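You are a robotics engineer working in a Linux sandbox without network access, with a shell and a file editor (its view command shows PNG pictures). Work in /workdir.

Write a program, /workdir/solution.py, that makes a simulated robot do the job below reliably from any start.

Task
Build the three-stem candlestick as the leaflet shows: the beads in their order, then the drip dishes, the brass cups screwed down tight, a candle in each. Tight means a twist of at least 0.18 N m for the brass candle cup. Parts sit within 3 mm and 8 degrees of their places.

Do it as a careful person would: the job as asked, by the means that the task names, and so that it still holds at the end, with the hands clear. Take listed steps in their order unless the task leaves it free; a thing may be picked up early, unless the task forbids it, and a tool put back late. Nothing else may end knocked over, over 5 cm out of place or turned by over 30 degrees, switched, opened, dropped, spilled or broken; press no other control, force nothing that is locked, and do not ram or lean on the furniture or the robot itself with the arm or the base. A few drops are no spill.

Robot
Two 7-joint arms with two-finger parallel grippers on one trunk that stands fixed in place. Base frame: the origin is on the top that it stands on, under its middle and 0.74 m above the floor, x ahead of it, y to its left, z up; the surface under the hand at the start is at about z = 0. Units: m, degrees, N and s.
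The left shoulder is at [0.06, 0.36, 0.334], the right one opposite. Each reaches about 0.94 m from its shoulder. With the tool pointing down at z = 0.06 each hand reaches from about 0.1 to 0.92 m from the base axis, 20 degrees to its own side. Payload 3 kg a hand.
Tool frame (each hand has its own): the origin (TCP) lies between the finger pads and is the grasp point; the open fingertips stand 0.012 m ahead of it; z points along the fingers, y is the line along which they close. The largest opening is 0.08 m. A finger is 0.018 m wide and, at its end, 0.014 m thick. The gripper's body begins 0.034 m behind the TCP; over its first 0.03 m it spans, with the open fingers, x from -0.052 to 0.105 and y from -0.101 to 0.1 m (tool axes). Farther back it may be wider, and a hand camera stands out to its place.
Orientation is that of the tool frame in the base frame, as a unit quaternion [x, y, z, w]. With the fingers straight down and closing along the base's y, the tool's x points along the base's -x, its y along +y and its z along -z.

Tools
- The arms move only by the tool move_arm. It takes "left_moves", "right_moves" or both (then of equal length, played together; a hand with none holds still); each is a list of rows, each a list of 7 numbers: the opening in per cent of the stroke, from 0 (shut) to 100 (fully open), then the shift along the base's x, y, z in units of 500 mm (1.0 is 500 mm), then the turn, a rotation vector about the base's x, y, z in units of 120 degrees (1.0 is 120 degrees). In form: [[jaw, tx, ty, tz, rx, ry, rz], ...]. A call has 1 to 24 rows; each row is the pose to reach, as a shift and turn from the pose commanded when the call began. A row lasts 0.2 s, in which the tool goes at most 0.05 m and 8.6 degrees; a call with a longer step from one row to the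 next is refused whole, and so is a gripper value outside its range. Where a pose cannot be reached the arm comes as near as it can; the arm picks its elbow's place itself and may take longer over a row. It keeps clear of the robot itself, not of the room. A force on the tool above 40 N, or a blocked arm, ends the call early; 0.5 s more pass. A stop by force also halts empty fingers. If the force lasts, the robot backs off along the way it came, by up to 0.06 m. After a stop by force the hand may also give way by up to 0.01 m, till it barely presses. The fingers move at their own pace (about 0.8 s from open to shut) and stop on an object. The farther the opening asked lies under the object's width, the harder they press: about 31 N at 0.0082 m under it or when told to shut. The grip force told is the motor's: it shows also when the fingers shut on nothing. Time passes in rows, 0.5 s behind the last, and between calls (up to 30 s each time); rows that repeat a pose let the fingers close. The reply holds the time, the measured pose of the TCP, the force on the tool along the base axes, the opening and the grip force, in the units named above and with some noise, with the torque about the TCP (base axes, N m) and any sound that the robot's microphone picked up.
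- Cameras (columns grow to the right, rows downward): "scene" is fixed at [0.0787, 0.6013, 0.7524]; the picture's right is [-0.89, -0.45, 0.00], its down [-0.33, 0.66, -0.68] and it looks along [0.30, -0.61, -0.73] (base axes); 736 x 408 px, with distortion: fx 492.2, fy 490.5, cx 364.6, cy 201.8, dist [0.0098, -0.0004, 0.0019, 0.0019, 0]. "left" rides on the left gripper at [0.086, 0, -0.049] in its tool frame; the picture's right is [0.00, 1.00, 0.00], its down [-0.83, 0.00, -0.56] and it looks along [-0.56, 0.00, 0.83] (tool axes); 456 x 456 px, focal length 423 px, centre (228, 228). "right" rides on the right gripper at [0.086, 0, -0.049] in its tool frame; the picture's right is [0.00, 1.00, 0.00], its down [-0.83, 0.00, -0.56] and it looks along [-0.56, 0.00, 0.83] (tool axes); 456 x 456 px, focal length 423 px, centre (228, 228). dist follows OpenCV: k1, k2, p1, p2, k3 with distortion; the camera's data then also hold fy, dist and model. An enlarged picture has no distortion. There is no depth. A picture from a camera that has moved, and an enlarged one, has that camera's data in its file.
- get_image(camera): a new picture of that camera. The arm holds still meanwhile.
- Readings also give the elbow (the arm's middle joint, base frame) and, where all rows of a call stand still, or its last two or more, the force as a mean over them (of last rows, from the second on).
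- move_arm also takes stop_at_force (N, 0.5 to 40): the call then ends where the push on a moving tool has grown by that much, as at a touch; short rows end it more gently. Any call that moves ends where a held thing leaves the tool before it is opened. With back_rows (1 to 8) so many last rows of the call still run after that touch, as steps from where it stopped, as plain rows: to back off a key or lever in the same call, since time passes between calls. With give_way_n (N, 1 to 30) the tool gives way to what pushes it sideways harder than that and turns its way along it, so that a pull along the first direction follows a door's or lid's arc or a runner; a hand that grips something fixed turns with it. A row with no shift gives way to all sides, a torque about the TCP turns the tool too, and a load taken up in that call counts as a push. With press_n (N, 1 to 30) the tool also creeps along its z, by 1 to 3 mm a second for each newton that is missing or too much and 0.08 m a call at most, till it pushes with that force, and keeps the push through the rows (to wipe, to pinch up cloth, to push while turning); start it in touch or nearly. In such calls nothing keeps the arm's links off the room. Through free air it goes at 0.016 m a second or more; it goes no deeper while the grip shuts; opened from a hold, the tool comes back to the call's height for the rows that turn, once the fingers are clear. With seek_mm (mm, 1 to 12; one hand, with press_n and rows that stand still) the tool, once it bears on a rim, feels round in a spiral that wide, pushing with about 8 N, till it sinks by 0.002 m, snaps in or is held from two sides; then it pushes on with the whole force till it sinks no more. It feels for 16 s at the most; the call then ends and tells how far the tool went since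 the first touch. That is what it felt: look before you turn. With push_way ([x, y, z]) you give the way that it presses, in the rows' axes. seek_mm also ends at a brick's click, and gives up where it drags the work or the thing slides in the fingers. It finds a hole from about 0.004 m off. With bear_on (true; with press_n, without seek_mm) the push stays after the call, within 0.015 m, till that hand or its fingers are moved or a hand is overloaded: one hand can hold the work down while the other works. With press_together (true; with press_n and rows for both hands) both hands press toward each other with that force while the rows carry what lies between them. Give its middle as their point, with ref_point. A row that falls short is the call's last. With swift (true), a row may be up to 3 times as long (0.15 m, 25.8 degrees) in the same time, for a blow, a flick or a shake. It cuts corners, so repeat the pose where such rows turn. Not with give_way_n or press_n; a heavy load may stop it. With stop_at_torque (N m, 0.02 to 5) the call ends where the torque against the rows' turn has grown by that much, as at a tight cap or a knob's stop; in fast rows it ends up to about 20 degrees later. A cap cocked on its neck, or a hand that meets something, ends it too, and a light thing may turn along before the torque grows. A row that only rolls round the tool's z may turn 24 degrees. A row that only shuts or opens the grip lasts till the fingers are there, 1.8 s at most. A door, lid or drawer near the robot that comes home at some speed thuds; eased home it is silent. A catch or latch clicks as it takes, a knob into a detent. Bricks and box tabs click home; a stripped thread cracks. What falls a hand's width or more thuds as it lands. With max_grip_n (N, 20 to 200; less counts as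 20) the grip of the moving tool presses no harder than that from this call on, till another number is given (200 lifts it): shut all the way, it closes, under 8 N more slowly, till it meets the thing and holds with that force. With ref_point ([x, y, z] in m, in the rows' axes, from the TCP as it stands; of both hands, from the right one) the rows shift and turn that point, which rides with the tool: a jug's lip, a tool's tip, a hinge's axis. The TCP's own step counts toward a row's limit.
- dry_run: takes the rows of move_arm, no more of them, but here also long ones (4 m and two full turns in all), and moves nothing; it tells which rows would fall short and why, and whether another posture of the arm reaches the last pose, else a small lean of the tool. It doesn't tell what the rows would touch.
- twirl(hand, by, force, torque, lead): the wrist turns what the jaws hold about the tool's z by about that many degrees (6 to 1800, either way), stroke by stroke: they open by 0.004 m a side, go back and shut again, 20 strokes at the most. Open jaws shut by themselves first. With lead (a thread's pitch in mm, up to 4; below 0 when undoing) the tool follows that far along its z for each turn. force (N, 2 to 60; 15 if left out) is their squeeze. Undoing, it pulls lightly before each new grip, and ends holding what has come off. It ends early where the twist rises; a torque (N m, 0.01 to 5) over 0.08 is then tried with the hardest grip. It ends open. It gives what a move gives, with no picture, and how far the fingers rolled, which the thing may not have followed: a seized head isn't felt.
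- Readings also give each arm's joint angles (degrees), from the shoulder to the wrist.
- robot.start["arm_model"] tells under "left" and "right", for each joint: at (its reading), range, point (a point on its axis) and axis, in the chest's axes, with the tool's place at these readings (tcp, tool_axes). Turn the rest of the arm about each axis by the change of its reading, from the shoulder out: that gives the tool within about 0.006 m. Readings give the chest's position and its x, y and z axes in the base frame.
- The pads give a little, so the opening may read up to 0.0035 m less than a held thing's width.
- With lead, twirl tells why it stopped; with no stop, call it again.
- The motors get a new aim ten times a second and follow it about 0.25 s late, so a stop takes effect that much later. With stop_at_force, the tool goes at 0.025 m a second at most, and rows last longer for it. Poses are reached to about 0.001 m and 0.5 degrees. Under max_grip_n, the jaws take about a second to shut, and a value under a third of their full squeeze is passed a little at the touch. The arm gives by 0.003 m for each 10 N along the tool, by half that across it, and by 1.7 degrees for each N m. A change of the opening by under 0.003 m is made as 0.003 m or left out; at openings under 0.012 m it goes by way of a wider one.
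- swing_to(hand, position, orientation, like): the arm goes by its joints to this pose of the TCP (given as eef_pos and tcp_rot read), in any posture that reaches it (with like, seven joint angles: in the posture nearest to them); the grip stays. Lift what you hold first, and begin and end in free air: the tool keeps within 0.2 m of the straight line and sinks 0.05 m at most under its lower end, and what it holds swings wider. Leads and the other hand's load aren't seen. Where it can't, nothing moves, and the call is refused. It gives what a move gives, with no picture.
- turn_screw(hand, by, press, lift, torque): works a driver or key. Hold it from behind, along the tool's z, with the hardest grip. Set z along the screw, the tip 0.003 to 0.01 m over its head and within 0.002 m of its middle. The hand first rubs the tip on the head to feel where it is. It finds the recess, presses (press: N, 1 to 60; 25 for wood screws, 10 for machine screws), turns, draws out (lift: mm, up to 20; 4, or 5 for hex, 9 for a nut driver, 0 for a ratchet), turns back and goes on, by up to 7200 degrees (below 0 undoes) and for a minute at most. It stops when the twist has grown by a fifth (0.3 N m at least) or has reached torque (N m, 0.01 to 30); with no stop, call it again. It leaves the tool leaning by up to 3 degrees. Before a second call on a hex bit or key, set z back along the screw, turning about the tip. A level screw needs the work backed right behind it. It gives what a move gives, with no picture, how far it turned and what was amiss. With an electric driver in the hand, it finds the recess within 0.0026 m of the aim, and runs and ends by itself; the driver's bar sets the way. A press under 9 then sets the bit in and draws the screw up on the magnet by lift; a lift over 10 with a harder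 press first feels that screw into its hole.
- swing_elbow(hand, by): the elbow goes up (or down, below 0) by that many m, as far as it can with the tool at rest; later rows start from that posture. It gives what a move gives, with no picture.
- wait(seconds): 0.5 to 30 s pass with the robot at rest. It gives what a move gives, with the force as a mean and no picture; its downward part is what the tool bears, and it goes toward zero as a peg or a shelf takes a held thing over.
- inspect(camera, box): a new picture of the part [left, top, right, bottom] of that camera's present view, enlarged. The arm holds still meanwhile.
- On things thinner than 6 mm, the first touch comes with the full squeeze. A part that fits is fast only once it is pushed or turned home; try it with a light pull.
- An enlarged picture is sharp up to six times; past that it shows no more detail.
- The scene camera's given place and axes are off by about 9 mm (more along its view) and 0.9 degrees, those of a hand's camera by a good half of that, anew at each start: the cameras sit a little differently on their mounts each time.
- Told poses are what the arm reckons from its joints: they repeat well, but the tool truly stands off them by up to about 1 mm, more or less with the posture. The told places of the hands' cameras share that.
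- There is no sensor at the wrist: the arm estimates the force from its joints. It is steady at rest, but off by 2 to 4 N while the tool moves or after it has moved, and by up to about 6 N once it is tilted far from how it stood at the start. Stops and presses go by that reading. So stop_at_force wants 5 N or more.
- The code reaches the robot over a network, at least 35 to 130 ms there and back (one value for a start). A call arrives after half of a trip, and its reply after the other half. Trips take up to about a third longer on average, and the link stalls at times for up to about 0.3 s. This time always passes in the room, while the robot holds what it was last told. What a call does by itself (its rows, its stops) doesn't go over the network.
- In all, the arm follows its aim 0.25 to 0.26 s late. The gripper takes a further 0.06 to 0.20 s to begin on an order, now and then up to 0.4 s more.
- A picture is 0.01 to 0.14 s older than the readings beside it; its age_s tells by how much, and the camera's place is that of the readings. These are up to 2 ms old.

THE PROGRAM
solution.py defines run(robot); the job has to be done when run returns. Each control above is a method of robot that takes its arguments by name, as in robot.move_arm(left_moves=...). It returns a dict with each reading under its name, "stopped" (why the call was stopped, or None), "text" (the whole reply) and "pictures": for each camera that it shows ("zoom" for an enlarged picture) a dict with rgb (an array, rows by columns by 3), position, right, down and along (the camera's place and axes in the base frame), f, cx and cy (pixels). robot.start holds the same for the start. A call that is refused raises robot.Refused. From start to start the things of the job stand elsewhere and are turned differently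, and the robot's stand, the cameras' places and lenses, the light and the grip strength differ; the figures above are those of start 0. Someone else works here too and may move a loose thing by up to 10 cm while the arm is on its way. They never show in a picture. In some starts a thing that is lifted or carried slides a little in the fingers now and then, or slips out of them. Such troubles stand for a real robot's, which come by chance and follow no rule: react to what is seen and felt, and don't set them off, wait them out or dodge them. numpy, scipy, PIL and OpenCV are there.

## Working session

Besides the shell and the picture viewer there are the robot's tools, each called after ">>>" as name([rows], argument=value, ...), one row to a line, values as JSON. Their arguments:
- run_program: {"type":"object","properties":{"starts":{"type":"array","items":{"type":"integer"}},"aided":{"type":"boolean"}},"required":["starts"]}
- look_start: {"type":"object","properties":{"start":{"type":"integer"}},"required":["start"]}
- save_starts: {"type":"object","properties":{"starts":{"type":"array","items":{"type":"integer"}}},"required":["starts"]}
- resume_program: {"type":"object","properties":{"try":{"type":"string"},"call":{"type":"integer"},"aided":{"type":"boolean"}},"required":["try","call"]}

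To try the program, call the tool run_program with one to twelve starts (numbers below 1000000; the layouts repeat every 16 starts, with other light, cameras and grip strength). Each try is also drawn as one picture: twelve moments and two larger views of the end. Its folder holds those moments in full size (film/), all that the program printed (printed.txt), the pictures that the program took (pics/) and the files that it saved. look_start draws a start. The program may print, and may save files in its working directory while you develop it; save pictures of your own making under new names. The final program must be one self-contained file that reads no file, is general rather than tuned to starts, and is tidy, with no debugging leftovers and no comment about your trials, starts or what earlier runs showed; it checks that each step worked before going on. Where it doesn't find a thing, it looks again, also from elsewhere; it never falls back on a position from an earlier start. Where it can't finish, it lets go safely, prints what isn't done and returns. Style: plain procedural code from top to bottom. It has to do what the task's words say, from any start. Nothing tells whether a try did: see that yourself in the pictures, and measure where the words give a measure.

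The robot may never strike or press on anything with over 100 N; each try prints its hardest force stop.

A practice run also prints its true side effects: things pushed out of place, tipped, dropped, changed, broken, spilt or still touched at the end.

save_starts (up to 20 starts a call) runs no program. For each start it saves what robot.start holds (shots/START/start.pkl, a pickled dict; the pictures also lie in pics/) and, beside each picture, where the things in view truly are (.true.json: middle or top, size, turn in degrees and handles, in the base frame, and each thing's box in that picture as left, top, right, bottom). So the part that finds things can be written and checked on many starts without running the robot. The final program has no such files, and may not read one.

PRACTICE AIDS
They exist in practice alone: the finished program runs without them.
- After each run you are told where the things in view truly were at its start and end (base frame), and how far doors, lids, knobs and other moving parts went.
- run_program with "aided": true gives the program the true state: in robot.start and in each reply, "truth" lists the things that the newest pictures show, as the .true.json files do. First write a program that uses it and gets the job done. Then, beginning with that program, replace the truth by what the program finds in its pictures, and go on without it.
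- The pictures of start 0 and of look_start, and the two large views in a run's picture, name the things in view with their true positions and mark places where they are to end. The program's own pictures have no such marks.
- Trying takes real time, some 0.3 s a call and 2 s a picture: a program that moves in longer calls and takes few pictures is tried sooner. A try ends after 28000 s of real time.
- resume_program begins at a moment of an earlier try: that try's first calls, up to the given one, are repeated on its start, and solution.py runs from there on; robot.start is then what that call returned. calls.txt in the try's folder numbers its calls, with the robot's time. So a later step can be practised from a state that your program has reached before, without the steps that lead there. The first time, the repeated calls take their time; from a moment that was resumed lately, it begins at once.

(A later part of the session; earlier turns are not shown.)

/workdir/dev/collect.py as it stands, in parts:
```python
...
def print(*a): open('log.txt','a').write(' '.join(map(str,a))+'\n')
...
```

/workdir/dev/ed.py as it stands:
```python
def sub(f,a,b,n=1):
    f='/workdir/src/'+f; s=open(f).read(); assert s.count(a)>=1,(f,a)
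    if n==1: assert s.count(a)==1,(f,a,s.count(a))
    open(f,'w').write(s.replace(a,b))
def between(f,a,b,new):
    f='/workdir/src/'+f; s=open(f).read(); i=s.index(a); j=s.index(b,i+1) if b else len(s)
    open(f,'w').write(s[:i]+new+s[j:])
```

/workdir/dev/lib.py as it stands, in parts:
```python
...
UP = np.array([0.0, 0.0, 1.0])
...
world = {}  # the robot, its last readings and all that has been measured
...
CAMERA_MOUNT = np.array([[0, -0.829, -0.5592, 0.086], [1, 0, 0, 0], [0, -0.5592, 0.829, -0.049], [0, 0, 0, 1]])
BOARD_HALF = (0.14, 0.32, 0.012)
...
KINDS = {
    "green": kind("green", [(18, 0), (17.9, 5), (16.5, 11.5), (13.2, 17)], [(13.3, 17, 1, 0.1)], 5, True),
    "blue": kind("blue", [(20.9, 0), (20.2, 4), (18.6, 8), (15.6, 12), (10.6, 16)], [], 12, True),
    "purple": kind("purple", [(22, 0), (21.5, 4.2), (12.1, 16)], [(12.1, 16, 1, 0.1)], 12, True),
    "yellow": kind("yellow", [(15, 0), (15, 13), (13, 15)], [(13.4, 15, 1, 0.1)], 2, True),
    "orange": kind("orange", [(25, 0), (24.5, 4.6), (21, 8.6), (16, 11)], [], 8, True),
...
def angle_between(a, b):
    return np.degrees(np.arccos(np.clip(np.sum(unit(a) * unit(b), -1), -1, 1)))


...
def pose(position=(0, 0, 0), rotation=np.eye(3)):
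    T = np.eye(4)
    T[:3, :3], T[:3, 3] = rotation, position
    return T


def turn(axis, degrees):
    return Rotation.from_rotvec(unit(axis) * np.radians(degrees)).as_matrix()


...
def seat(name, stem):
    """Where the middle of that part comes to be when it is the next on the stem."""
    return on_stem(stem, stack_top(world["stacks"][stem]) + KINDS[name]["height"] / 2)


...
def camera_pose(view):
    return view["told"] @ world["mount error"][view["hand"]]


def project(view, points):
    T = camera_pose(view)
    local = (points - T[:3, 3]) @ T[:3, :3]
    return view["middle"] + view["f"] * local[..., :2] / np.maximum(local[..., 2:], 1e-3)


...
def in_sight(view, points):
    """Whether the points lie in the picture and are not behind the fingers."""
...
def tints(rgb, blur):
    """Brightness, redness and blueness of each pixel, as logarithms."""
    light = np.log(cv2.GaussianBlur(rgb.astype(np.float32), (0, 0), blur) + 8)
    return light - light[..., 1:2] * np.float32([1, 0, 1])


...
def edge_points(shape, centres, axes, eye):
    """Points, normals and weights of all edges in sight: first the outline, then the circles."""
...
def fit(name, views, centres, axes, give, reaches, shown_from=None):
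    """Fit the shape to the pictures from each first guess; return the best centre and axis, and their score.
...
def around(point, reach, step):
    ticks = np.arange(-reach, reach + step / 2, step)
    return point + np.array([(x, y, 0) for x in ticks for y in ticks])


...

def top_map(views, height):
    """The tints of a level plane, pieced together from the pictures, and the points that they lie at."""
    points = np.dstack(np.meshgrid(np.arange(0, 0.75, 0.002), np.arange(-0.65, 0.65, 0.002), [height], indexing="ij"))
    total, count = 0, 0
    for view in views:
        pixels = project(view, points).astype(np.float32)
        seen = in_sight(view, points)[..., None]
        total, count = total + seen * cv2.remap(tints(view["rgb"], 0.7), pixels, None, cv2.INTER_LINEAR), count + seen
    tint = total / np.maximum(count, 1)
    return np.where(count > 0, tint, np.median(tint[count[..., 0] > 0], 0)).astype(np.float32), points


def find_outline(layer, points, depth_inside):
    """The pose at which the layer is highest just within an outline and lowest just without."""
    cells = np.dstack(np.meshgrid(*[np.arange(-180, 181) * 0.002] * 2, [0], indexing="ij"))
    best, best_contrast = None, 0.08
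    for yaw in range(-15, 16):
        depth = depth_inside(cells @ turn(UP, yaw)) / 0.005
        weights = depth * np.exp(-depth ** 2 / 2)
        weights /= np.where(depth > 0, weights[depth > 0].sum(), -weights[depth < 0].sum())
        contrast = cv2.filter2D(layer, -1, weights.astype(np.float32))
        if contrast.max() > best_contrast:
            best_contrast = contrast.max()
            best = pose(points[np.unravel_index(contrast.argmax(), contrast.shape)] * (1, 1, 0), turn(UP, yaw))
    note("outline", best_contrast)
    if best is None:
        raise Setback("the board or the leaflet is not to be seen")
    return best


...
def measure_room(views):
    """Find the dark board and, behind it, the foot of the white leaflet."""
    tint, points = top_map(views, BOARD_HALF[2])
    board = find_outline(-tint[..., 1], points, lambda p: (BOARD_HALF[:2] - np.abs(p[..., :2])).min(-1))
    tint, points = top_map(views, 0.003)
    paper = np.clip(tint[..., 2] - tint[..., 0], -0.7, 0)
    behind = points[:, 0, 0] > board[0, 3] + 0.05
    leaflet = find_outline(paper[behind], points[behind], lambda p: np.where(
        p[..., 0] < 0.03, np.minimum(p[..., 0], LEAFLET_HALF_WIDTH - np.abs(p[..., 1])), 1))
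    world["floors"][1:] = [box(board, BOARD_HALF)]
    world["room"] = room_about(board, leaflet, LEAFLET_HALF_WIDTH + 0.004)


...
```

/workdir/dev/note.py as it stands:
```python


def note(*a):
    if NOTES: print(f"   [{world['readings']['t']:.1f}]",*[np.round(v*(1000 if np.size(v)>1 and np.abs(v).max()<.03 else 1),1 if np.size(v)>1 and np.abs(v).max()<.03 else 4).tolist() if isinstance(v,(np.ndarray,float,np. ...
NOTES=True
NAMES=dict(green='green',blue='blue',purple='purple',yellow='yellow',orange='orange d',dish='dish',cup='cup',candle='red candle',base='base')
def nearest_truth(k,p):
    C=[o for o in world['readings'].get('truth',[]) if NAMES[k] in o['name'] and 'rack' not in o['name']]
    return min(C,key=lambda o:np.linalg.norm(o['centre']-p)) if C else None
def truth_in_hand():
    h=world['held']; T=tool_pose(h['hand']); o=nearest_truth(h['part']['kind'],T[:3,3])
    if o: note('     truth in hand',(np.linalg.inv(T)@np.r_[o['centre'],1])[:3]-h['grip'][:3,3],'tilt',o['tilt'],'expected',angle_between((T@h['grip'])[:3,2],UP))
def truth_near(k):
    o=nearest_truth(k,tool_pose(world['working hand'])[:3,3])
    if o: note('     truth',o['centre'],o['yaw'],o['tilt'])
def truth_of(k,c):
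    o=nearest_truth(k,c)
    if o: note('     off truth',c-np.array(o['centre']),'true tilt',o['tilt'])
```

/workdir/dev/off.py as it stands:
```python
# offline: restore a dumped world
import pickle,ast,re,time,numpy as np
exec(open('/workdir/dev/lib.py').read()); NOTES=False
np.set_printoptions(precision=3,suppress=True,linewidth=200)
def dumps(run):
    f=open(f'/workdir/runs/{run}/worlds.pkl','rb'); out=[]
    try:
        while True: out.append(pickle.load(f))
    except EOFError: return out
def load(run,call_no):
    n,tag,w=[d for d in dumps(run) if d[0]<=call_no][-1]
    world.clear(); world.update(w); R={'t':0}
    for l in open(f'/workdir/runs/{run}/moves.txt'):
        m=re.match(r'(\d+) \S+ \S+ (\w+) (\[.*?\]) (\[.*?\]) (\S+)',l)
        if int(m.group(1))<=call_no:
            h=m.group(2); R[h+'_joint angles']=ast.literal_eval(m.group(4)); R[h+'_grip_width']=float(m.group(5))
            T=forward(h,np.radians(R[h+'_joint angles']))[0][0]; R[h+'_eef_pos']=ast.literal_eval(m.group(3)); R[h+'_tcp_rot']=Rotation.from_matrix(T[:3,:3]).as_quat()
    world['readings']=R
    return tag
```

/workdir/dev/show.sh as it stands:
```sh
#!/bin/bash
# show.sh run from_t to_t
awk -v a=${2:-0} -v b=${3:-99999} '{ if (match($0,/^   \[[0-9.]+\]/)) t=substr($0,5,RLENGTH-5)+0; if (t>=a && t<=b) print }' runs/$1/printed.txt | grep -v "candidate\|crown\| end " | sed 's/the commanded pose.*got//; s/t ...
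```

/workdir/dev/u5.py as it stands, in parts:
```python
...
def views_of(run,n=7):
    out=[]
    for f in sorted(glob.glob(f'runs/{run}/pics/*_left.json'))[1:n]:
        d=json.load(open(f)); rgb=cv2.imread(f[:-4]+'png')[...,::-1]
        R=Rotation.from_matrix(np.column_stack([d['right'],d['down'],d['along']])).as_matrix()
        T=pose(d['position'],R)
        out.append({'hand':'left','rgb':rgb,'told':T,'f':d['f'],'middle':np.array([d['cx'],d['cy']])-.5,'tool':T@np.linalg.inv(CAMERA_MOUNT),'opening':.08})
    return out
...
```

View /workdir/view/board.png

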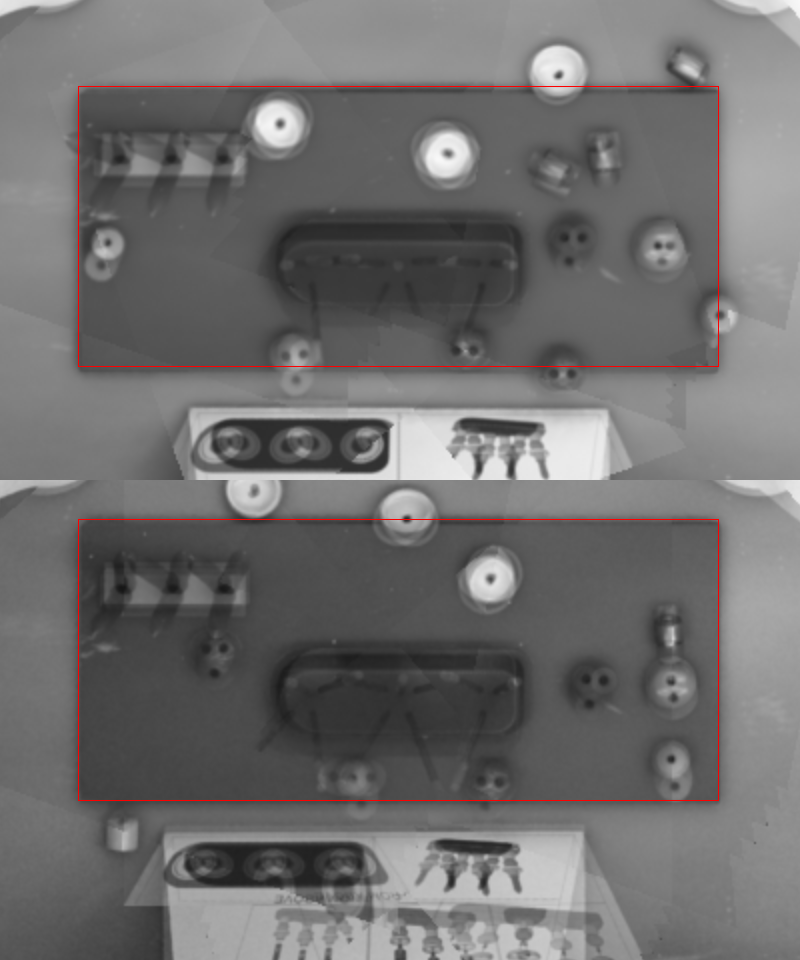

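```bash
cd /workdir && cp -r src dev/src_v3 && python3 - <<'E'
exec(open('dev/ed.py').read())
between('h_find.py','def top_map(','def find_outline','''def top_map(views, heights):
    """A map of the table's tints, pieced together from the pictures, and the points that they lie at.

    Of the tints at these heights over each point the highest counts, so that a dark slab shows without its sides.
    """
    grid = np.dstack(np.meshgrid(np.arange(0, 0.75, 0.002), np.arange(-0.65, 0.65, 0.002), [0], indexing="ij"))
    total, count = 0, 0
    for view in views:
        tint, seen = tints(view["rgb"], 0.7), in_sight(view, grid)[..., None]
        layers = [cv2.remap(tint, project(view, grid + z * UP).astype(np.float32), None, cv2.INTER_LINEAR) for z in heights]
        total, count = total + seen * np.max(layers, 0), count + seen
    tint = total / np.maximum(count, 1)
    return np.where(count > 0, tint, np.median(tint[count[..., 0] > 0], 0)).astype(np.float32), grid


''')
sub('h_find.py','top_map(views, BOARD_HALF[2])','top_map(views, (0, BOARD_HALF[2]))')
sub('h_find.py','top_map(views, 0.003)','top_map(views, (0.003,))')
sub('h_find.py','best = pose(points[np.unravel_index(contrast.argmax(), contrast.shape)] * (1, 1, 0), turn(UP, yaw))','best = pose(points[np.unravel_index(contrast.argmax(), contrast.shape)], turn(UP, yaw))')
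E
dev/build.sh dev/lib.py dev/note.py; python3 - <<'E'
s=open('/workdir/dev/u5.py').read()
s=s[:s.index('ims=[]')]+'''
for run in ('037_start0','037_start13','037_start3','033_start2','033_start5'):
    load(run,400)
    V=views_of(run)[1:]
    measure_room(V); print(run,world['floors'][1]['pose'][:2,3],world['room'][0]['pose'][:3,3])
'''
exec(s)
E
```

```text
037_start0 [ 0.35  -0.002] [ 0.649 -0.002  0.109]
037_start13 [ 0.3   -0.002] [ 0.593 -0.028  0.109]
037_start3 [ 0.352 -0.05 ] [ 0.663 -0.042  0.109]
033_start2 [0.352 0.002] [0.659 0.004 0.109]
033_start5 [ 0.356 -0.05 ] [ 0.665 -0.056  0.109]
```

```bash
cd /workdir && grep -n -B4 "study .* cup \[0.04" runs/037_start13/printed.txt | cut -c1-150 | head -60; grep -n "inspect" runs/037_start13/calls.txt | sed -n 40,75p | cut -c1-140
```

```text
59-   [178.6] study right purple [0.3249, 0.1899, 0.028] [0.0, 0.0, 1.0] 0.9924 False
60-   [184.1]      off truth [-0.0, -0.0, 0.0] true tilt 0
61-   [184.1] study right purple [0.325, 0.19, 0.028] [0.0, 0.0, 1.0] 0.8344 True
62-   [194.9]      off truth [-0.4, -0.4, -0.6] true tilt 90
63:   [194.9] study right cup [0.0436, 0.2476, 0.0134] [0.1653, 0.9862, -0.0] 0.2976 False
--
108-   [337.6] end -0.483 0.23229999840259552 0.03150000050663948
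109-   [337.6]      off truth [-0.2, -0.7, -0.6] true tilt 90
110-   [337.6] study left cup [0.0868, 0.1133, 0.0134] [-0.0548, 0.9985, 0.0] 0.5183 True
111-   [346.9]      off truth [-0.5, 0.0, -0.6] true tilt 90
112:   [346.9] study left cup [0.0435, 0.248, 0.0134] [-0.1826, -0.9832, 0.0] 0.4596 False
113-   [355.1]      off truth [-0.5, -0.1, -0.6] true tilt 90
114:   [355.1] study left cup [0.0435, 0.2479, 0.0134] [-0.1859, -0.9826, 0.0] 0.3746 False
--
204-   [613.0] study left yellow [0.4749, -0.278, 0.015] [0.9997, -0.0241, 0.0] 0.7906 False
205-   [621.9]      off truth [-0.0, 0.2, 0.0] true tilt 90
206-   [621.9] study left yellow [0.475, -0.2778, 0.015] [-0.9996, 0.0274, 0.0] 0.7883 True
207-   [645.1]      off truth [-0.8, 0.0, -0.6] true tilt 90
208:   [645.1] study right cup [0.0432, 0.248, 0.0134] [0.1813, 0.9834, -0.0] 0.3176 False
209-   [649.9]      off truth [-0.7, -0.1, -0.6] true tilt 90
210:   [649.9] study right cup [0.0433, 0.2479, 0.0134] [-0.191, -0.9816, 0.0] 0.3741 False
211-   [673.7]      off truth [-0.5, -0.2, -0.6] true tilt 90
212:   [673.7] study left cup [0.0435, 0.2478, 0.0134] [-0.184, -0.9829, 0.0] 0.4243 False
213-   [682.1]      off truth [-0.4, -0.1, -0.6] true tilt 90
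214:   [682.1] study left cup [0.0436, 0.2479, 0.0134] [-0.1898, -0.9818, 0.0] 0.3876 False
215-   [693.2]      off truth [-0.4, -0.0, -0.6] true tilt 90
216:   [693.2] study left cup [0.0436, 0.248, 0.0134] [-0.1862, -0.9825, 0.0] 0.3764 False
217-   [723.3]      off truth [-0.2, -0.3, -0.6] true tilt 90
218:   [723.3] study right cup [0.0438, 0.2477, 0.0134] [-0.2467, -0.9691, 0.0] 0.2934 False
219-   [728.1]      off truth [-0.5, -0.1, -0.6] true tilt 90
220:   [728.1] study right cup [0.0435, 0.2479, 0.0134] [-0.1869, -0.9824, 0.0] 0.3471 False
221-   [753.4]      off truth [-0.4, -0.1, -0.6] true tilt 90
222:   [753.4] study left cup [0.0436, 0.2479, 0.0134] [-0.1837, -0.983, 0.0] 0.435 False
223-   [761.7]      off truth [-0.5, -0.1, -0.6] true tilt 90
224:   [761.7] study left cup [0.0435, 0.2479, 0.0134] [-0.1881, -0.9821, 0.0] 0.3744 False
225-   [773.2]      off truth [-0.4, -0.0, -0.6] true tilt 90
226:   [773.2] study left cup [0.0436, 0.248, 0.0134] [-0.1867, -0.9824, 0.0] 0.3651 False
--
237-   [899.4] study left yellow [0.4749, -0.2779, 0.015] [-0.9995, 0.0325, 0.0] 0.8597 False
238-   [908.0]      off truth [-0.1, 0.2, 0.0] true tilt 90
239-   [908.0] study left yellow [0.4749, -0.2778, 0.015] [-0.9996, 0.0287, 0.0] 0.82 True
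240-   [926.6]      off truth [-0.2, -0.3, -0.6] true tilt 90
241:   [926.6] study right cup [0.0438, 0.2477, 0.0134] [-0.2395, -0.9709, 0.0] 0.2986 False
242-   [932.2]      off truth [-0.5, -0.2, -0.6] true tilt 90
243:   [932.2] study right cup [0.0435, 0.2478, 0.0134] [-0.1899, -0.9818, 0.0] 0.3475 False
244-   [956.0]      off truth [-0.4, -0.0, -0.6] true tilt 90
245:   [956.0] study left cup [0.0436, 0.248, 0.0134] [-0.1848, -0.9828, 0.0] 0.4365 False
246-   [965.4]      off truth [-0.4, 0.0, -0.6] true tilt 90
247:   [965.4] study left cup [0.0436, 0.248, 0.0134] [-0.1876, -0.9822, 0.0] 0.3882 False
248-   [977.4]      off truth [-0.4, -0.0, -0.6] true tilt 90
249:   [977.4] study left cup [0.0436, 0.248, 0.0134] [-0.1931, -0.9812, 0.0] 0.3653 False
--
256-   [1029.8] crown 0 tip [0.8, 0.2, -0.0] 0.9602
257-   [1029.8] crown 2 tip [0.5, 0.1, -0.0] 0.703
258-   [1095.8] == advance yellow 1 call 693
259-   [1123.0]      off truth [-0.4, -0.0, -0.6] true tilt 90
260:   [1123.0] study right cup [0.0436, 0.248, 0.0134] [0.1694, 0.9855, -0.0] 0.3465 False
261-   [1128.3]      off truth [-0.5, -0.1, -0.6] true tilt 90
262:   [1128.3] study right cup [0.0435, 0.2479, 0.0134] [-0.1843, -0.9829, 0.0] 0.3197 False
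263-   [1134.0]      off truth [-0.4, -0.0, -0.6] true tilt 90
118:118 144.8 s inspect
123:123 154.3 s inspect
127:127 159.6 s inspect
132:132 171.6 s inspect
137:137 178.8 s inspect
141:141 184.3 s inspect
146:146 195.1 s inspect
150:150 199.3 s inspect
155:155 206.3 s inspect
159:159 211.4 s inspect
163:163 215.0 s inspect
167:167 220.6 s inspect
171:171 223.8 s inspect
175:175 229.4 s inspect
184:184 248.8 s inspect
189:189 255.9 s inspect
193:193 262.4 s inspect
197:197 268.2 s inspect
201:201 271.9 s inspect
207:207 281.6 s inspect
211:211 285.1 s inspect
215:215 290.6 s inspect
219:219 293.6 s inspect
223:223 299.5 s inspect
228:228 304.6 s inspect
232:232 310.4 s inspect
237:237 315.9 s inspect
241:241 321.5 s inspect
246:246 328.3 s inspect
251:251 337.8 s inspect
256:256 347.1 s inspect
260:260 355.4 s inspect
264:264 365.9 s inspect
272:272 375.4 s inspect
283:283 387.7 s inspect
290:290 398.2 s inspect
```

```bash
cd /workdir && grep -h "truth in hand" runs/03*/printed.txt runs/02[5-9]*/printed.txt | python3 -c "
import sys,re,ast
for l in sys.stdin:
    m=re.search(r'hand (\[.*?\]) tilt (\S+) expected (\S+)',l)
    if m:
        v=ast.literal_eval(m.group(1)); 
        if max(map(abs,v))>2.5 or max(map(abs,v))<.1: print(l.strip())
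"; grep -l "left the tool" runs/*/printed.txt; dev/show.sh 037_start0 1387 1600 | grep -v "dry run" | head -70
```

```text
[863.5]      truth in hand [-1.1, -0.1, 2.8] tilt 7 expected 2.2053
[1128.9]      truth in hand [1.6, 0.6, 3.1] tilt 1 expected 0.3623
[495.5]      truth in hand [-0.0, -0.0, -0.0] tilt 0 expected 0.3242
[1479.4]      truth in hand [-0.2, 1.3, 13.1] tilt 1 expected 0.1621
[1473.3]      truth in hand [1.1, -0.2, 3.8] tilt 0 expected 0.1621
[1335.9]      truth in hand [4.7, -0.1, -4.2] tilt 0 expected 0.2562
[1496.0]      truth in hand [-0.4, 0.5, -4.1] tilt 0 expected 0.324
[1503.7]      truth in hand [-0.1, -0.7, -4.1] tilt 1 expected 0.162
[1521.0]      truth in hand [-0.8, -0.4, -3.2] tilt 1 expected 0.1146
[1175]      truth in hand [0.7, 0.4, 2.8] tilt 1 expected 0.0
[1187]      truth in hand [-0.3, 0.1, 4.9] tilt 1 expected 0.1621
runs/017_start2/printed.txt
runs/020_start1/printed.txt
runs/025_start0/printed.txt
runs/025_start1/printed.txt
runs/033_start0/printed.txt
   [1387.1] seated cup [0.0, 0.0, 0.2] 0.4022 0.8406
   [1387.1]      off truth [-1.7, 0.0, 0.2] true tilt 0
   [1387.1] == advance candle 0 call 798
   [1387.1] plan candle [0.2786, -0.1751, 0.053] [0.0, 0.0, 1.0] left 0.0 0.0 0.0521 0
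   [1395.0] last look candle [-0.1, -0.2, -0.0] 0.3577 0.4072
   [1395.0]      off truth [-1.5, -0.3, -0.0] true tilt 0
   [1400.5] grip 0.0191 [0.1, 0.3, 0.4]
   [1400.5]      truth in hand [0.0, 1.3, -0.0] tilt 0 expected 0.3242
   [1406.3]      truth in hand [0.1, 1.8, -0.1] tilt 0 expected 0.1146
   [1411.4] sink 0.0062 stopped in row 15 (left hand): FORCE;  [-0.9, -0.1, 1.7]
   [1411.4] put on candle [-0.3, 0.3, 19.8] 0.02
   [1411.4]      truth [0.384, -0.09, 0.169] -71.0 0
   [1420.2] seated candle [-0.3, -0.4, 0.1] 0.2775 0.4547
   [1420.2]      off truth [-1.6, -0.4, 0.1] true tilt 0
   [1420.2] == advance candle 2 call 827
   [1420.2] plan candle [0.2785, -0.2246, 0.053] [0.0, 0.0, 1.0] left 0.0 0.0 0.0853 2
   [1430.7] last look candle [0.0, -0.8, 0.0] 0.1677 0.3758
   [1430.7]      off truth [-1.4, -0.4, 0.0] true tilt 0
   [1436.1] grip 0.0191 [0.2, 0.2, 0.2]
   [1436.1]      truth in hand [-0.1, 1.3, -0.0] tilt 0 expected 0.162
   [1443.8]      truth in hand [0.8, 0.1, 0.8] tilt 0 expected 0.1146
   [1448.9] sink 0.0064 stopped in row 15 (left hand): FORCE;  [0.0, -1.2, 1.6]
   [1448.9] put on candle [-0.1, 0.2, 19.6] 0.02
   [1448.9]      truth [0.384, 0.09, 0.169] -150.0 0
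   [1457.4] seated candle [0.6, -0.9, 0.2] 0.138 0.4869
   [1457.4]      off truth [-0.5, -1.0, 0.2] true tilt 0
   [1457.4] == advance candle 1 call 857
   [1457.4] plan candle [0.2783, -0.2748, 0.053] [0.0, 0.0, 1.0] left 0.0 0.0 0.0633 1
   [1466.5] last look candle [0.2, -0.3, 0.0] 0.0957 0.5148
   [1466.5]      off truth [-1.5, -0.1, 0.0] true tilt 0
   [1471.9] grip 0.0191 [0.5, -0.4, -0.3]
   [1471.9]      truth in hand [-0.3, 1.8, 0.0] tilt 1 expected 0.162
   [1479.4]      truth in hand [-0.2, 1.3, 13.1] tilt 1 expected 0.1621
   [1483.6] sink 0.0168 stopped in row 11 (left hand): FORCE;  [0.8, -0.7, 1.0]
   [1483.6] put on candle [0.0, -0.2, 9.2] 0.02
   [1483.6]      truth [0.384, 0.0, 0.187] -75.0 0
   [1492.6] seated candle [-0.2, -0.1, 0.2] 0.4329 0.4838
   [1492.6]      off truth [-1.0, -0.2, 0.2] true tilt 0
```

```bash
cd /workdir && cat runs/037_start3/pics/007_zoom.json; echo; grep -n "seated cup" runs/03[3-7]*/printed.txt | cut -c1-140; grep -n " 131[0-9]\.\| 130[0-9]\." runs/037_start3/calls.txt; ls runs/037_start3/pics | wc -l;  ls runs/037_start3/pics | tail -3
```

```text
{"position": [0.3815, -0.0001, 0.5007], "right": [-0.343, 0.9393, 0.0027], "down": [0.9393, 0.343, 0.0013], "along": [0.0003, 0.0029, -1.0], "f": 2535.9, "cx": 1140.0, "cy": 528.0, "age_s": 0.044}
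runs/033_start0/printed.txt:375:   [1038.6] seated cup [-0.8, -0.8, 0.2] 0.3877 0.6166
runs/033_start0/printed.txt:414:   [1263.1] seated cup [0.4, -0.6, 0.1] 0.5318 0.6289
runs/033_start2/printed.txt:331:   [972.8] seated cup [-0.6, -1.0, 0.3] 0.3568 0.5688
runs/033_start2/printed.txt:386:   [1225.0] seated cup [-0.3, -0.7, -0.5] 0.6081 0.6501
runs/033_start2/printed.txt:439:   [1485.5] seated cup [-0.3, -0.1, -0.6] 0.4909 0.6553
runs/033_start5/printed.txt:310:   [880.7] seated cup [-9.8, -0.2, -0.4] 0.2026 0.6426
runs/033_start5/printed.txt:312:   [886.0] seated cup [-9.5, -0.8, -0.8] 1.5964 0.5752
runs/033_start5/printed.txt:314:   [895.1] seated cup [-9.7, -1.1, -0.2] 1.0085 0.6182
runs/033_start5/printed.txt:316:   [900.0] seated cup [-9.9, -0.6, -0.5] 0.5911 0.7001
runs/033_start5/printed.txt:322:   [911.1] seated cup [-0.1, -0.6, -0.5] 3.2948 0.53
runs/033_start5/printed.txt:359:   [1117.9] seated cup [-0.9, 0.2, 0.0] 0.5767 0.5934
runs/033_start5/printed.txt:401:   [1225.4] seated cup [7.4, 7.3, 25.2] 1.2105 -0.1877
runs/033_start5/printed.txt:403:   [1229.9] seated cup [-2.5, -4.2, 13.1] 3.3156 -0.1324
runs/033_start5/printed.txt:405:   [1235.0] seated cup [-5.3, 5.5, 21.9] 3.3549 -0.0916
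runs/033_start5/printed.txt:407:   [1243.5] seated cup [-7.3, -4.8, 4.3] 2.0202 -0.1159
runs/033_start5/printed.txt:430:   [1286.3] seated cup [-3.7, 9.1, 23.4] 1.6107 -0.1612
runs/033_start5/printed.txt:432:   [1290.9] seated cup [7.5, 5.7, 6.9] 1.2137 -0.1375
runs/033_start5/printed.txt:434:   [1298.5] seated cup [7.8, 5.3, 7.2] 1.3779 -0.1093
runs/033_start5/printed.txt:436:   [1302.7] seated cup [-4.8, -2.2, -0.0] 0.2714 -0.2051
runs/033_start5/printed.txt:486:   [1387.6] seated cup [8.7, 4.8, 4.0] 0.5257 -0.185
runs/033_start5/printed.txt:488:   [1391.8] seated cup [8.3, 6.8, 21.5] 2.4434 -0.0948
runs/033_start5/printed.txt:490:   [1397.0] seated cup [4.6, -2.4, 12.7] 3.2385 -0.0627
runs/033_start5/printed.txt:492:   [1405.1] seated cup [3.1, -0.6, 17.3] 4.0913 -0.0512
runs/033_start5/printed.txt:546:   [1500.3] seated cup [-4.0, 9.0, 23.5] 0.6634 -0.1643
runs/033_start5/printed.txt:548:   [1506.0] seated cup [-3.4, 5.1, 24.1] 1.5153 -0.1801
runs/033_start5/printed.txt:550:   [1513.6] seated cup [8.4, 5.4, 7.6] 1.2391 -0.1168
runs/033_start5/printed.txt:552:   [1519.4] seated cup [8.1, 5.9, 6.8] 1.1459 -0.1051
runs/033_start5/printed.txt:606:   [1613.8] seated cup [-0.7, 9.4, 10.1] 0.4162 -0.1935
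runs/033_start5/printed.txt:608:   [1618.0] seated cup [8.1, 6.7, 21.3] 2.4184 -0.1114
runs/033_start5/printed.txt:610:   [1623.2] seated cup [0.4, -4.7, 20.3] 1.2897 -0.0877
runs/033_start5/printed.txt:612:   [1631.3] seated cup [2.7, -3.0, 17.5] 3.0078 -0.0533
runs/033_start5/printed.txt:665:   [1725.9] seated cup [-0.3, 9.6, 28.0] 1.1778 -0.1448
runs/033_start5/printed.txt:667:   [1730.7] seated cup [7.5, 6.1, 6.7] 1.5269 -0.1371
runs/033_start5/printed.txt:669:   [1738.3] seated cup [8.4, 5.1, 7.8] 1.4092 -0.1108
runs/033_start5/printed.txt:671:   [1742.5] seated cup [-2.6, -0.5, 22.8] 4.1495 -0.1861
runs/033_start5/printed.txt:724:   [1828.4] seated cup [0.2, 9.7, 29.3] 0.9422 -0.1629
runs/033_start5/printed.txt:726:   [1833.0] seated cup [7.7, 5.8, 6.7] 1.2516 -0.1316
runs/033_start5/printed.txt:728:   [1840.6] seated cup [8.4, 5.2, 7.6] 1.4037 -0.1068
runs/033_start5/printed.txt:730:   [1844.9] seated cup [-6.3, -1.6, 1.7] 0.3005 -0.1845
runs/033_start5/printed.txt:783:   [1926.0] seated cup [0.2, 9.7, 28.0] 1.6245 -0.1571
runs/033_start5/printed.txt:785:   [1930.6] seated cup [7.8, 6.0, 6.5] 1.3459 -0.1435
runs/033_start5/printed.txt:787:   [1937.7] seated cup [3.7, 8.4, -3.1] 4.2152 -0.1563
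runs/033_start5/printed.txt:789:   [1942.4] seated cup [-0.8, -0.2, -3.7] 0.4317 -0.2048
runs/037_start0/printed.txt:320:   [918.2] seated cup [0.1, -0.7, -0.4] 2.5055 0.648
runs/037_start0/printed.txt:362:   [1114.0] seated cup [0.5, -0.2, 0.8] 0.5517 0.6512
runs/037_start0/printed.txt:420:   [1387.1] seated cup [0.0, 0.0, 0.2] 0.4022 0.8406
runs/037_start3/printed.txt:372:   [1112.4] seated cup [0.7, -1.4, -0.3] 4.5697 0.6801
runs/037_start3/printed.txt:414:   [1312.7] seated cup [0.5, 2.4, -3.4] 5.1817 0.5914
runs/037_start3/printed.txt:420:   [1323.0] seated cup [0.4, 2.4, -4.2] 4.8873 0.5917
runs/037_start3/printed.txt:479:   [1772.1] seated cup [0.0, -0.2, 0.4] 1.1052 0.5478
runs/037_start3/printed.txt:539:   [2015.8] seated cup [-0.4, 0.2, -1.1] 1.9753 0.8281
803:803 1301.8 s twirl
804:804 1302.8 s move_arm
805:805 1304.2 s move_arm
806:806 1306.5 s swing_to
807:807 1307.6 s wait
808:808 1307.7 s get_image
809:809 1307.9 s inspect
810:810 1308.2 s inspect
811:811 1309.4 s wait
812:812 1309.5 s get_image
813:813 1309.6 s inspect
814:814 1311.6 s swing_to
815:815 1312.7 s wait
816:816 1312.8 s get_image
817:817 1312.9 s inspect
818:818 1314.8 s wait
819:819 1316.9 s swing_to
820:820 1318.0 s wait
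821:821 1318.1 s get_image
822:822 1318.3 s inspect
823:823 1318.5 s inspect
824:824 1319.7 s wait
825:825 1319.8 s get_image
826:826 1319.9 s inspect
726
995_right.png
996_zoom.json
996_zoom.png
```

```bash
cd /workdir && cat >> dev/off.py <<'E'
import json,glob,os
def view_at(run,n,hand=None):
    f=glob.glob(f'/workdir/runs/{run}/pics/{n:03d}_*.json')[0]; d=json.load(open(f)); rgb=cv2.imread(f[:-4]+'png')[...,::-1].copy()
    if hand is None:
        k=n
        while not (g:=[x for x in glob.glob(f'/workdir/runs/{run}/pics/{k:03d}_*.json') if 'zoom' not in x]): k-=1
        hand='left' if 'left' in g[0] else 'right'
    T=pose(d['position'],Rotation.from_matrix(np.column_stack([d['right'],d['down'],d['along']])).as_matrix())
    return {'hand':hand,'rgb':rgb,'told':T,'f':d['f'],'middle':np.array([d['cx'],d['cy']])-.5,'tool':T@np.linalg.inv(CAMERA_MOUNT),'opening':.04}
def calls_of(run): return [(int(l.split()[0]),float(l.split()[1]),l.split()[3]) for l in open(f'/workdir/runs/{run}/calls.txt') if l[0].isdigit()]
def drawn(view,name,c,a):
    im=view['rgb'][...,::-1].copy(); P,N,W=edge_points(KINDS[name],np.array([c]),np.array([a]),camera_pose(view)[:3,3])
    for p,w in zip(project(view,P[0]),W[0]):
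        if w>0: cv2.circle(im,tuple(int(v) for v in (p*8).round()),12,(0,0,255),-1,cv2.LINE_AA,3)
    return im
E
cat > dev/u6.py <<'E'
exec(open('/workdir/dev/off.py').read())
ims=[]
for run in ('037_start0','037_start3','033_start2','033_start0'):
    C=calls_of(run)
    for l in open(f'runs/{run}/printed.txt'):
        m=re.match(r'\s+\[(\S+)\] seated cup',l)
        if not m: continue
        t=float(m.group(1)); Z=[n for n,tt,k in C if k=='inspect' and tt<=t+.35][-2:]
        tag=[d for d in dumps(run) if d[0]<=Z[0]][-1]; world.update(tag[2]); stem=tag[1][2]
        V=[view_at(run,n) for n in Z]; place=seat('cup',stem)
        guesses = np.concatenate([around(place + rise * UP, 0.004, 0.004) for rise in (0, 0.006, 0.012, 0.02)])
        out=[]
        for give,shown in((.1,None),(.1,-.005),(.01,None),(.01,-.005)):
            c,a,s=fit('cup',V,guesses,UP,(.008,.008,.02,give),(4,2,1.2,.8),shown); out.append(f'{(c-place)[2]*1000:5.1f} {angle_between(a,UP):4.1f} {s:.2f}')
            if give==.1 and shown is None: ims+= [drawn(v,'cup',c,a) for v in V] if abs(c-place)[2]>.001 else []
        print(run,t,round(angle_between(V[0]['told'][:3,2],V[1]['told'][:3,2])),' | '.join(out))
cv2.imwrite('view/cups.png',np.hstack([cv2.resize(i,(330,330)) for i in ims[:6]]))
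E
python3 dev/u6.py
```

```text
Traceback (most recent call last):
  File "/workdir/dev/u6.py", line 10, in <module>
    V=[view_at(run,n) for n in Z]; place=seat('cup',stem)
       ~~~~~~~^^^^^^^
  File "<string>", line 22, in view_at
IndexError: list index out of range
```

View /workdir/view/cups.png

```text
The path /workdir/view/cups.png does not exist. Please provide a valid path.
```

```bash
cd /workdir && ls runs/037_start0/pics | sed 's/_.*//' | sort -n | uniq | tail -5; grep -c "inspect\|get_image" runs/037_start0/calls.txt; grep "inspect\|get_image" runs/037_start0/calls.txt | tail -5; ls runs/037_start0/pics | sort -n | head -30 | tr '\n' ' '; grep "inspect\|get_image" runs/037_start0/calls.txt | head -12
```

```text
935
941
942
945
946
280
876 1479.5 s inspect
882 1487.2 s get_image
883 1487.2 s inspect
886 1492.7 s get_image
887 1492.8 s inspect
000_left.json 000_left.png 000_right.json 000_right.png 000_scene.json 000_scene.png 006_left.json 006_left.png 007_zoom.json 007_zoom.png 008_zoom.json 008_zoom.png 009_zoom.json 009_zoom.png 013_left.json 013_left.png 016_left.json 016_left.png 020_left.json 020_left.png 025_left.json 025_left.png 028_left.json 028_left.png 032_left.json 032_left.png 033_zoom.json 033_zoom.png 034_zoom.json 034_zoom.png 5 9.3 s get_image
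6 9.5 s inspect
7 9.7 s inspect
8 9.9 s inspect
11 12.4 s get_image
14 15.7 s get_image
17 20.2 s get_image
21 25.8 s get_image
24 29.6 s get_image
27 35.1 s get_image
28 35.2 s inspect
29 35.4 s inspect
```

```bash
cd /workdir && python3 - <<'E'
s=open('dev/off.py').read()
i=s.index('def view_at'); j=s.index('    T=pose(d[')
s=s[:i]+'''def view_at(run,n):
    F=sorted([f for f in glob.glob(f'/workdir/runs/{run}/pics/*.json') if 'true' not in f and '/000_' not in f],key=lambda f:int(os.path.basename(f).split('_')[0]))
    N=[c for c,_,k in calls_of(run) if k in('inspect','get_image')]; assert len(F)==len(N),(len(F),len(N))
    k=N.index(n); f=F[k]; d=json.load(open(f)); rgb=cv2.imread(f[:-4]+'png')[...,::-1].copy()
    while 'zoom' in F[k]: k-=1
    hand='left' if 'left' in F[k] else 'right'
'''+s[j:]
open('dev/off.py','w').write(s)
E
python3 dev/u6.py
```

```text
037_start0 918.2 34   0.8  2.2 0.63 |   1.1  0.4 1.27 |   1.1  0.0 0.66 |   1.1  0.0 1.27
037_start0 1114.0 34   0.5  0.8 0.64 |   0.6  0.1 1.26 |   0.6  0.0 0.65 |   0.6  0.0 1.26
037_start0 1387.1 34   0.9  0.8 0.84 |   0.9  0.6 1.09 |   0.8  0.0 0.84 |   0.9  0.0 1.11
037_start3 1112.4 34  -0.0  4.4 0.69 |   0.4  0.7 1.29 |   0.4  0.0 0.66 |   0.4  0.0 1.28
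037_start3 1312.7 34  -2.7  5.2 0.59 |  -1.1  2.5 1.12 |   0.5  0.0 0.57 |   0.6  0.0 1.12
037_start3 1323.0 34  -3.7  5.0 0.59 |  -2.5  2.8 1.11 |  -0.1  0.0 0.57 |  -0.1  0.0 1.13
037_start3 1772.1 34   0.3  1.0 0.58 |   0.3  0.3 1.21 |   0.3  0.0 0.60 |   0.3  0.0 1.21
037_start3 2015.8 34  -0.2  1.9 0.82 |  -0.2  0.7 1.08 |  -0.2  0.0 0.81 |  -0.2  0.0 1.08
033_start2 972.8 52   0.7  0.3 0.58 |   0.7  0.2 1.12 |   0.7  0.0 0.57 |   0.7  0.0 1.11
033_start2 1225.0 65   2.7  1.3 0.23 |   7.0  2.8 0.67 |   2.4  0.0 0.23 |   2.3  0.0 0.63
033_start2 1485.5 56  -0.0  0.4 0.62 |  -0.0  0.3 1.20 |  -0.0  0.0 0.62 |  -0.0  0.0 1.21
033_start0 1038.6 57   0.5  0.3 0.62 |   0.4  0.1 1.19 |   0.4  0.0 0.62 |   0.4  0.0 1.19
033_start0 1263.1 53   0.6  0.5 0.63 |   0.6  0.6 1.19 |   0.6  0.0 0.62 |   0.6  0.0 1.21
```

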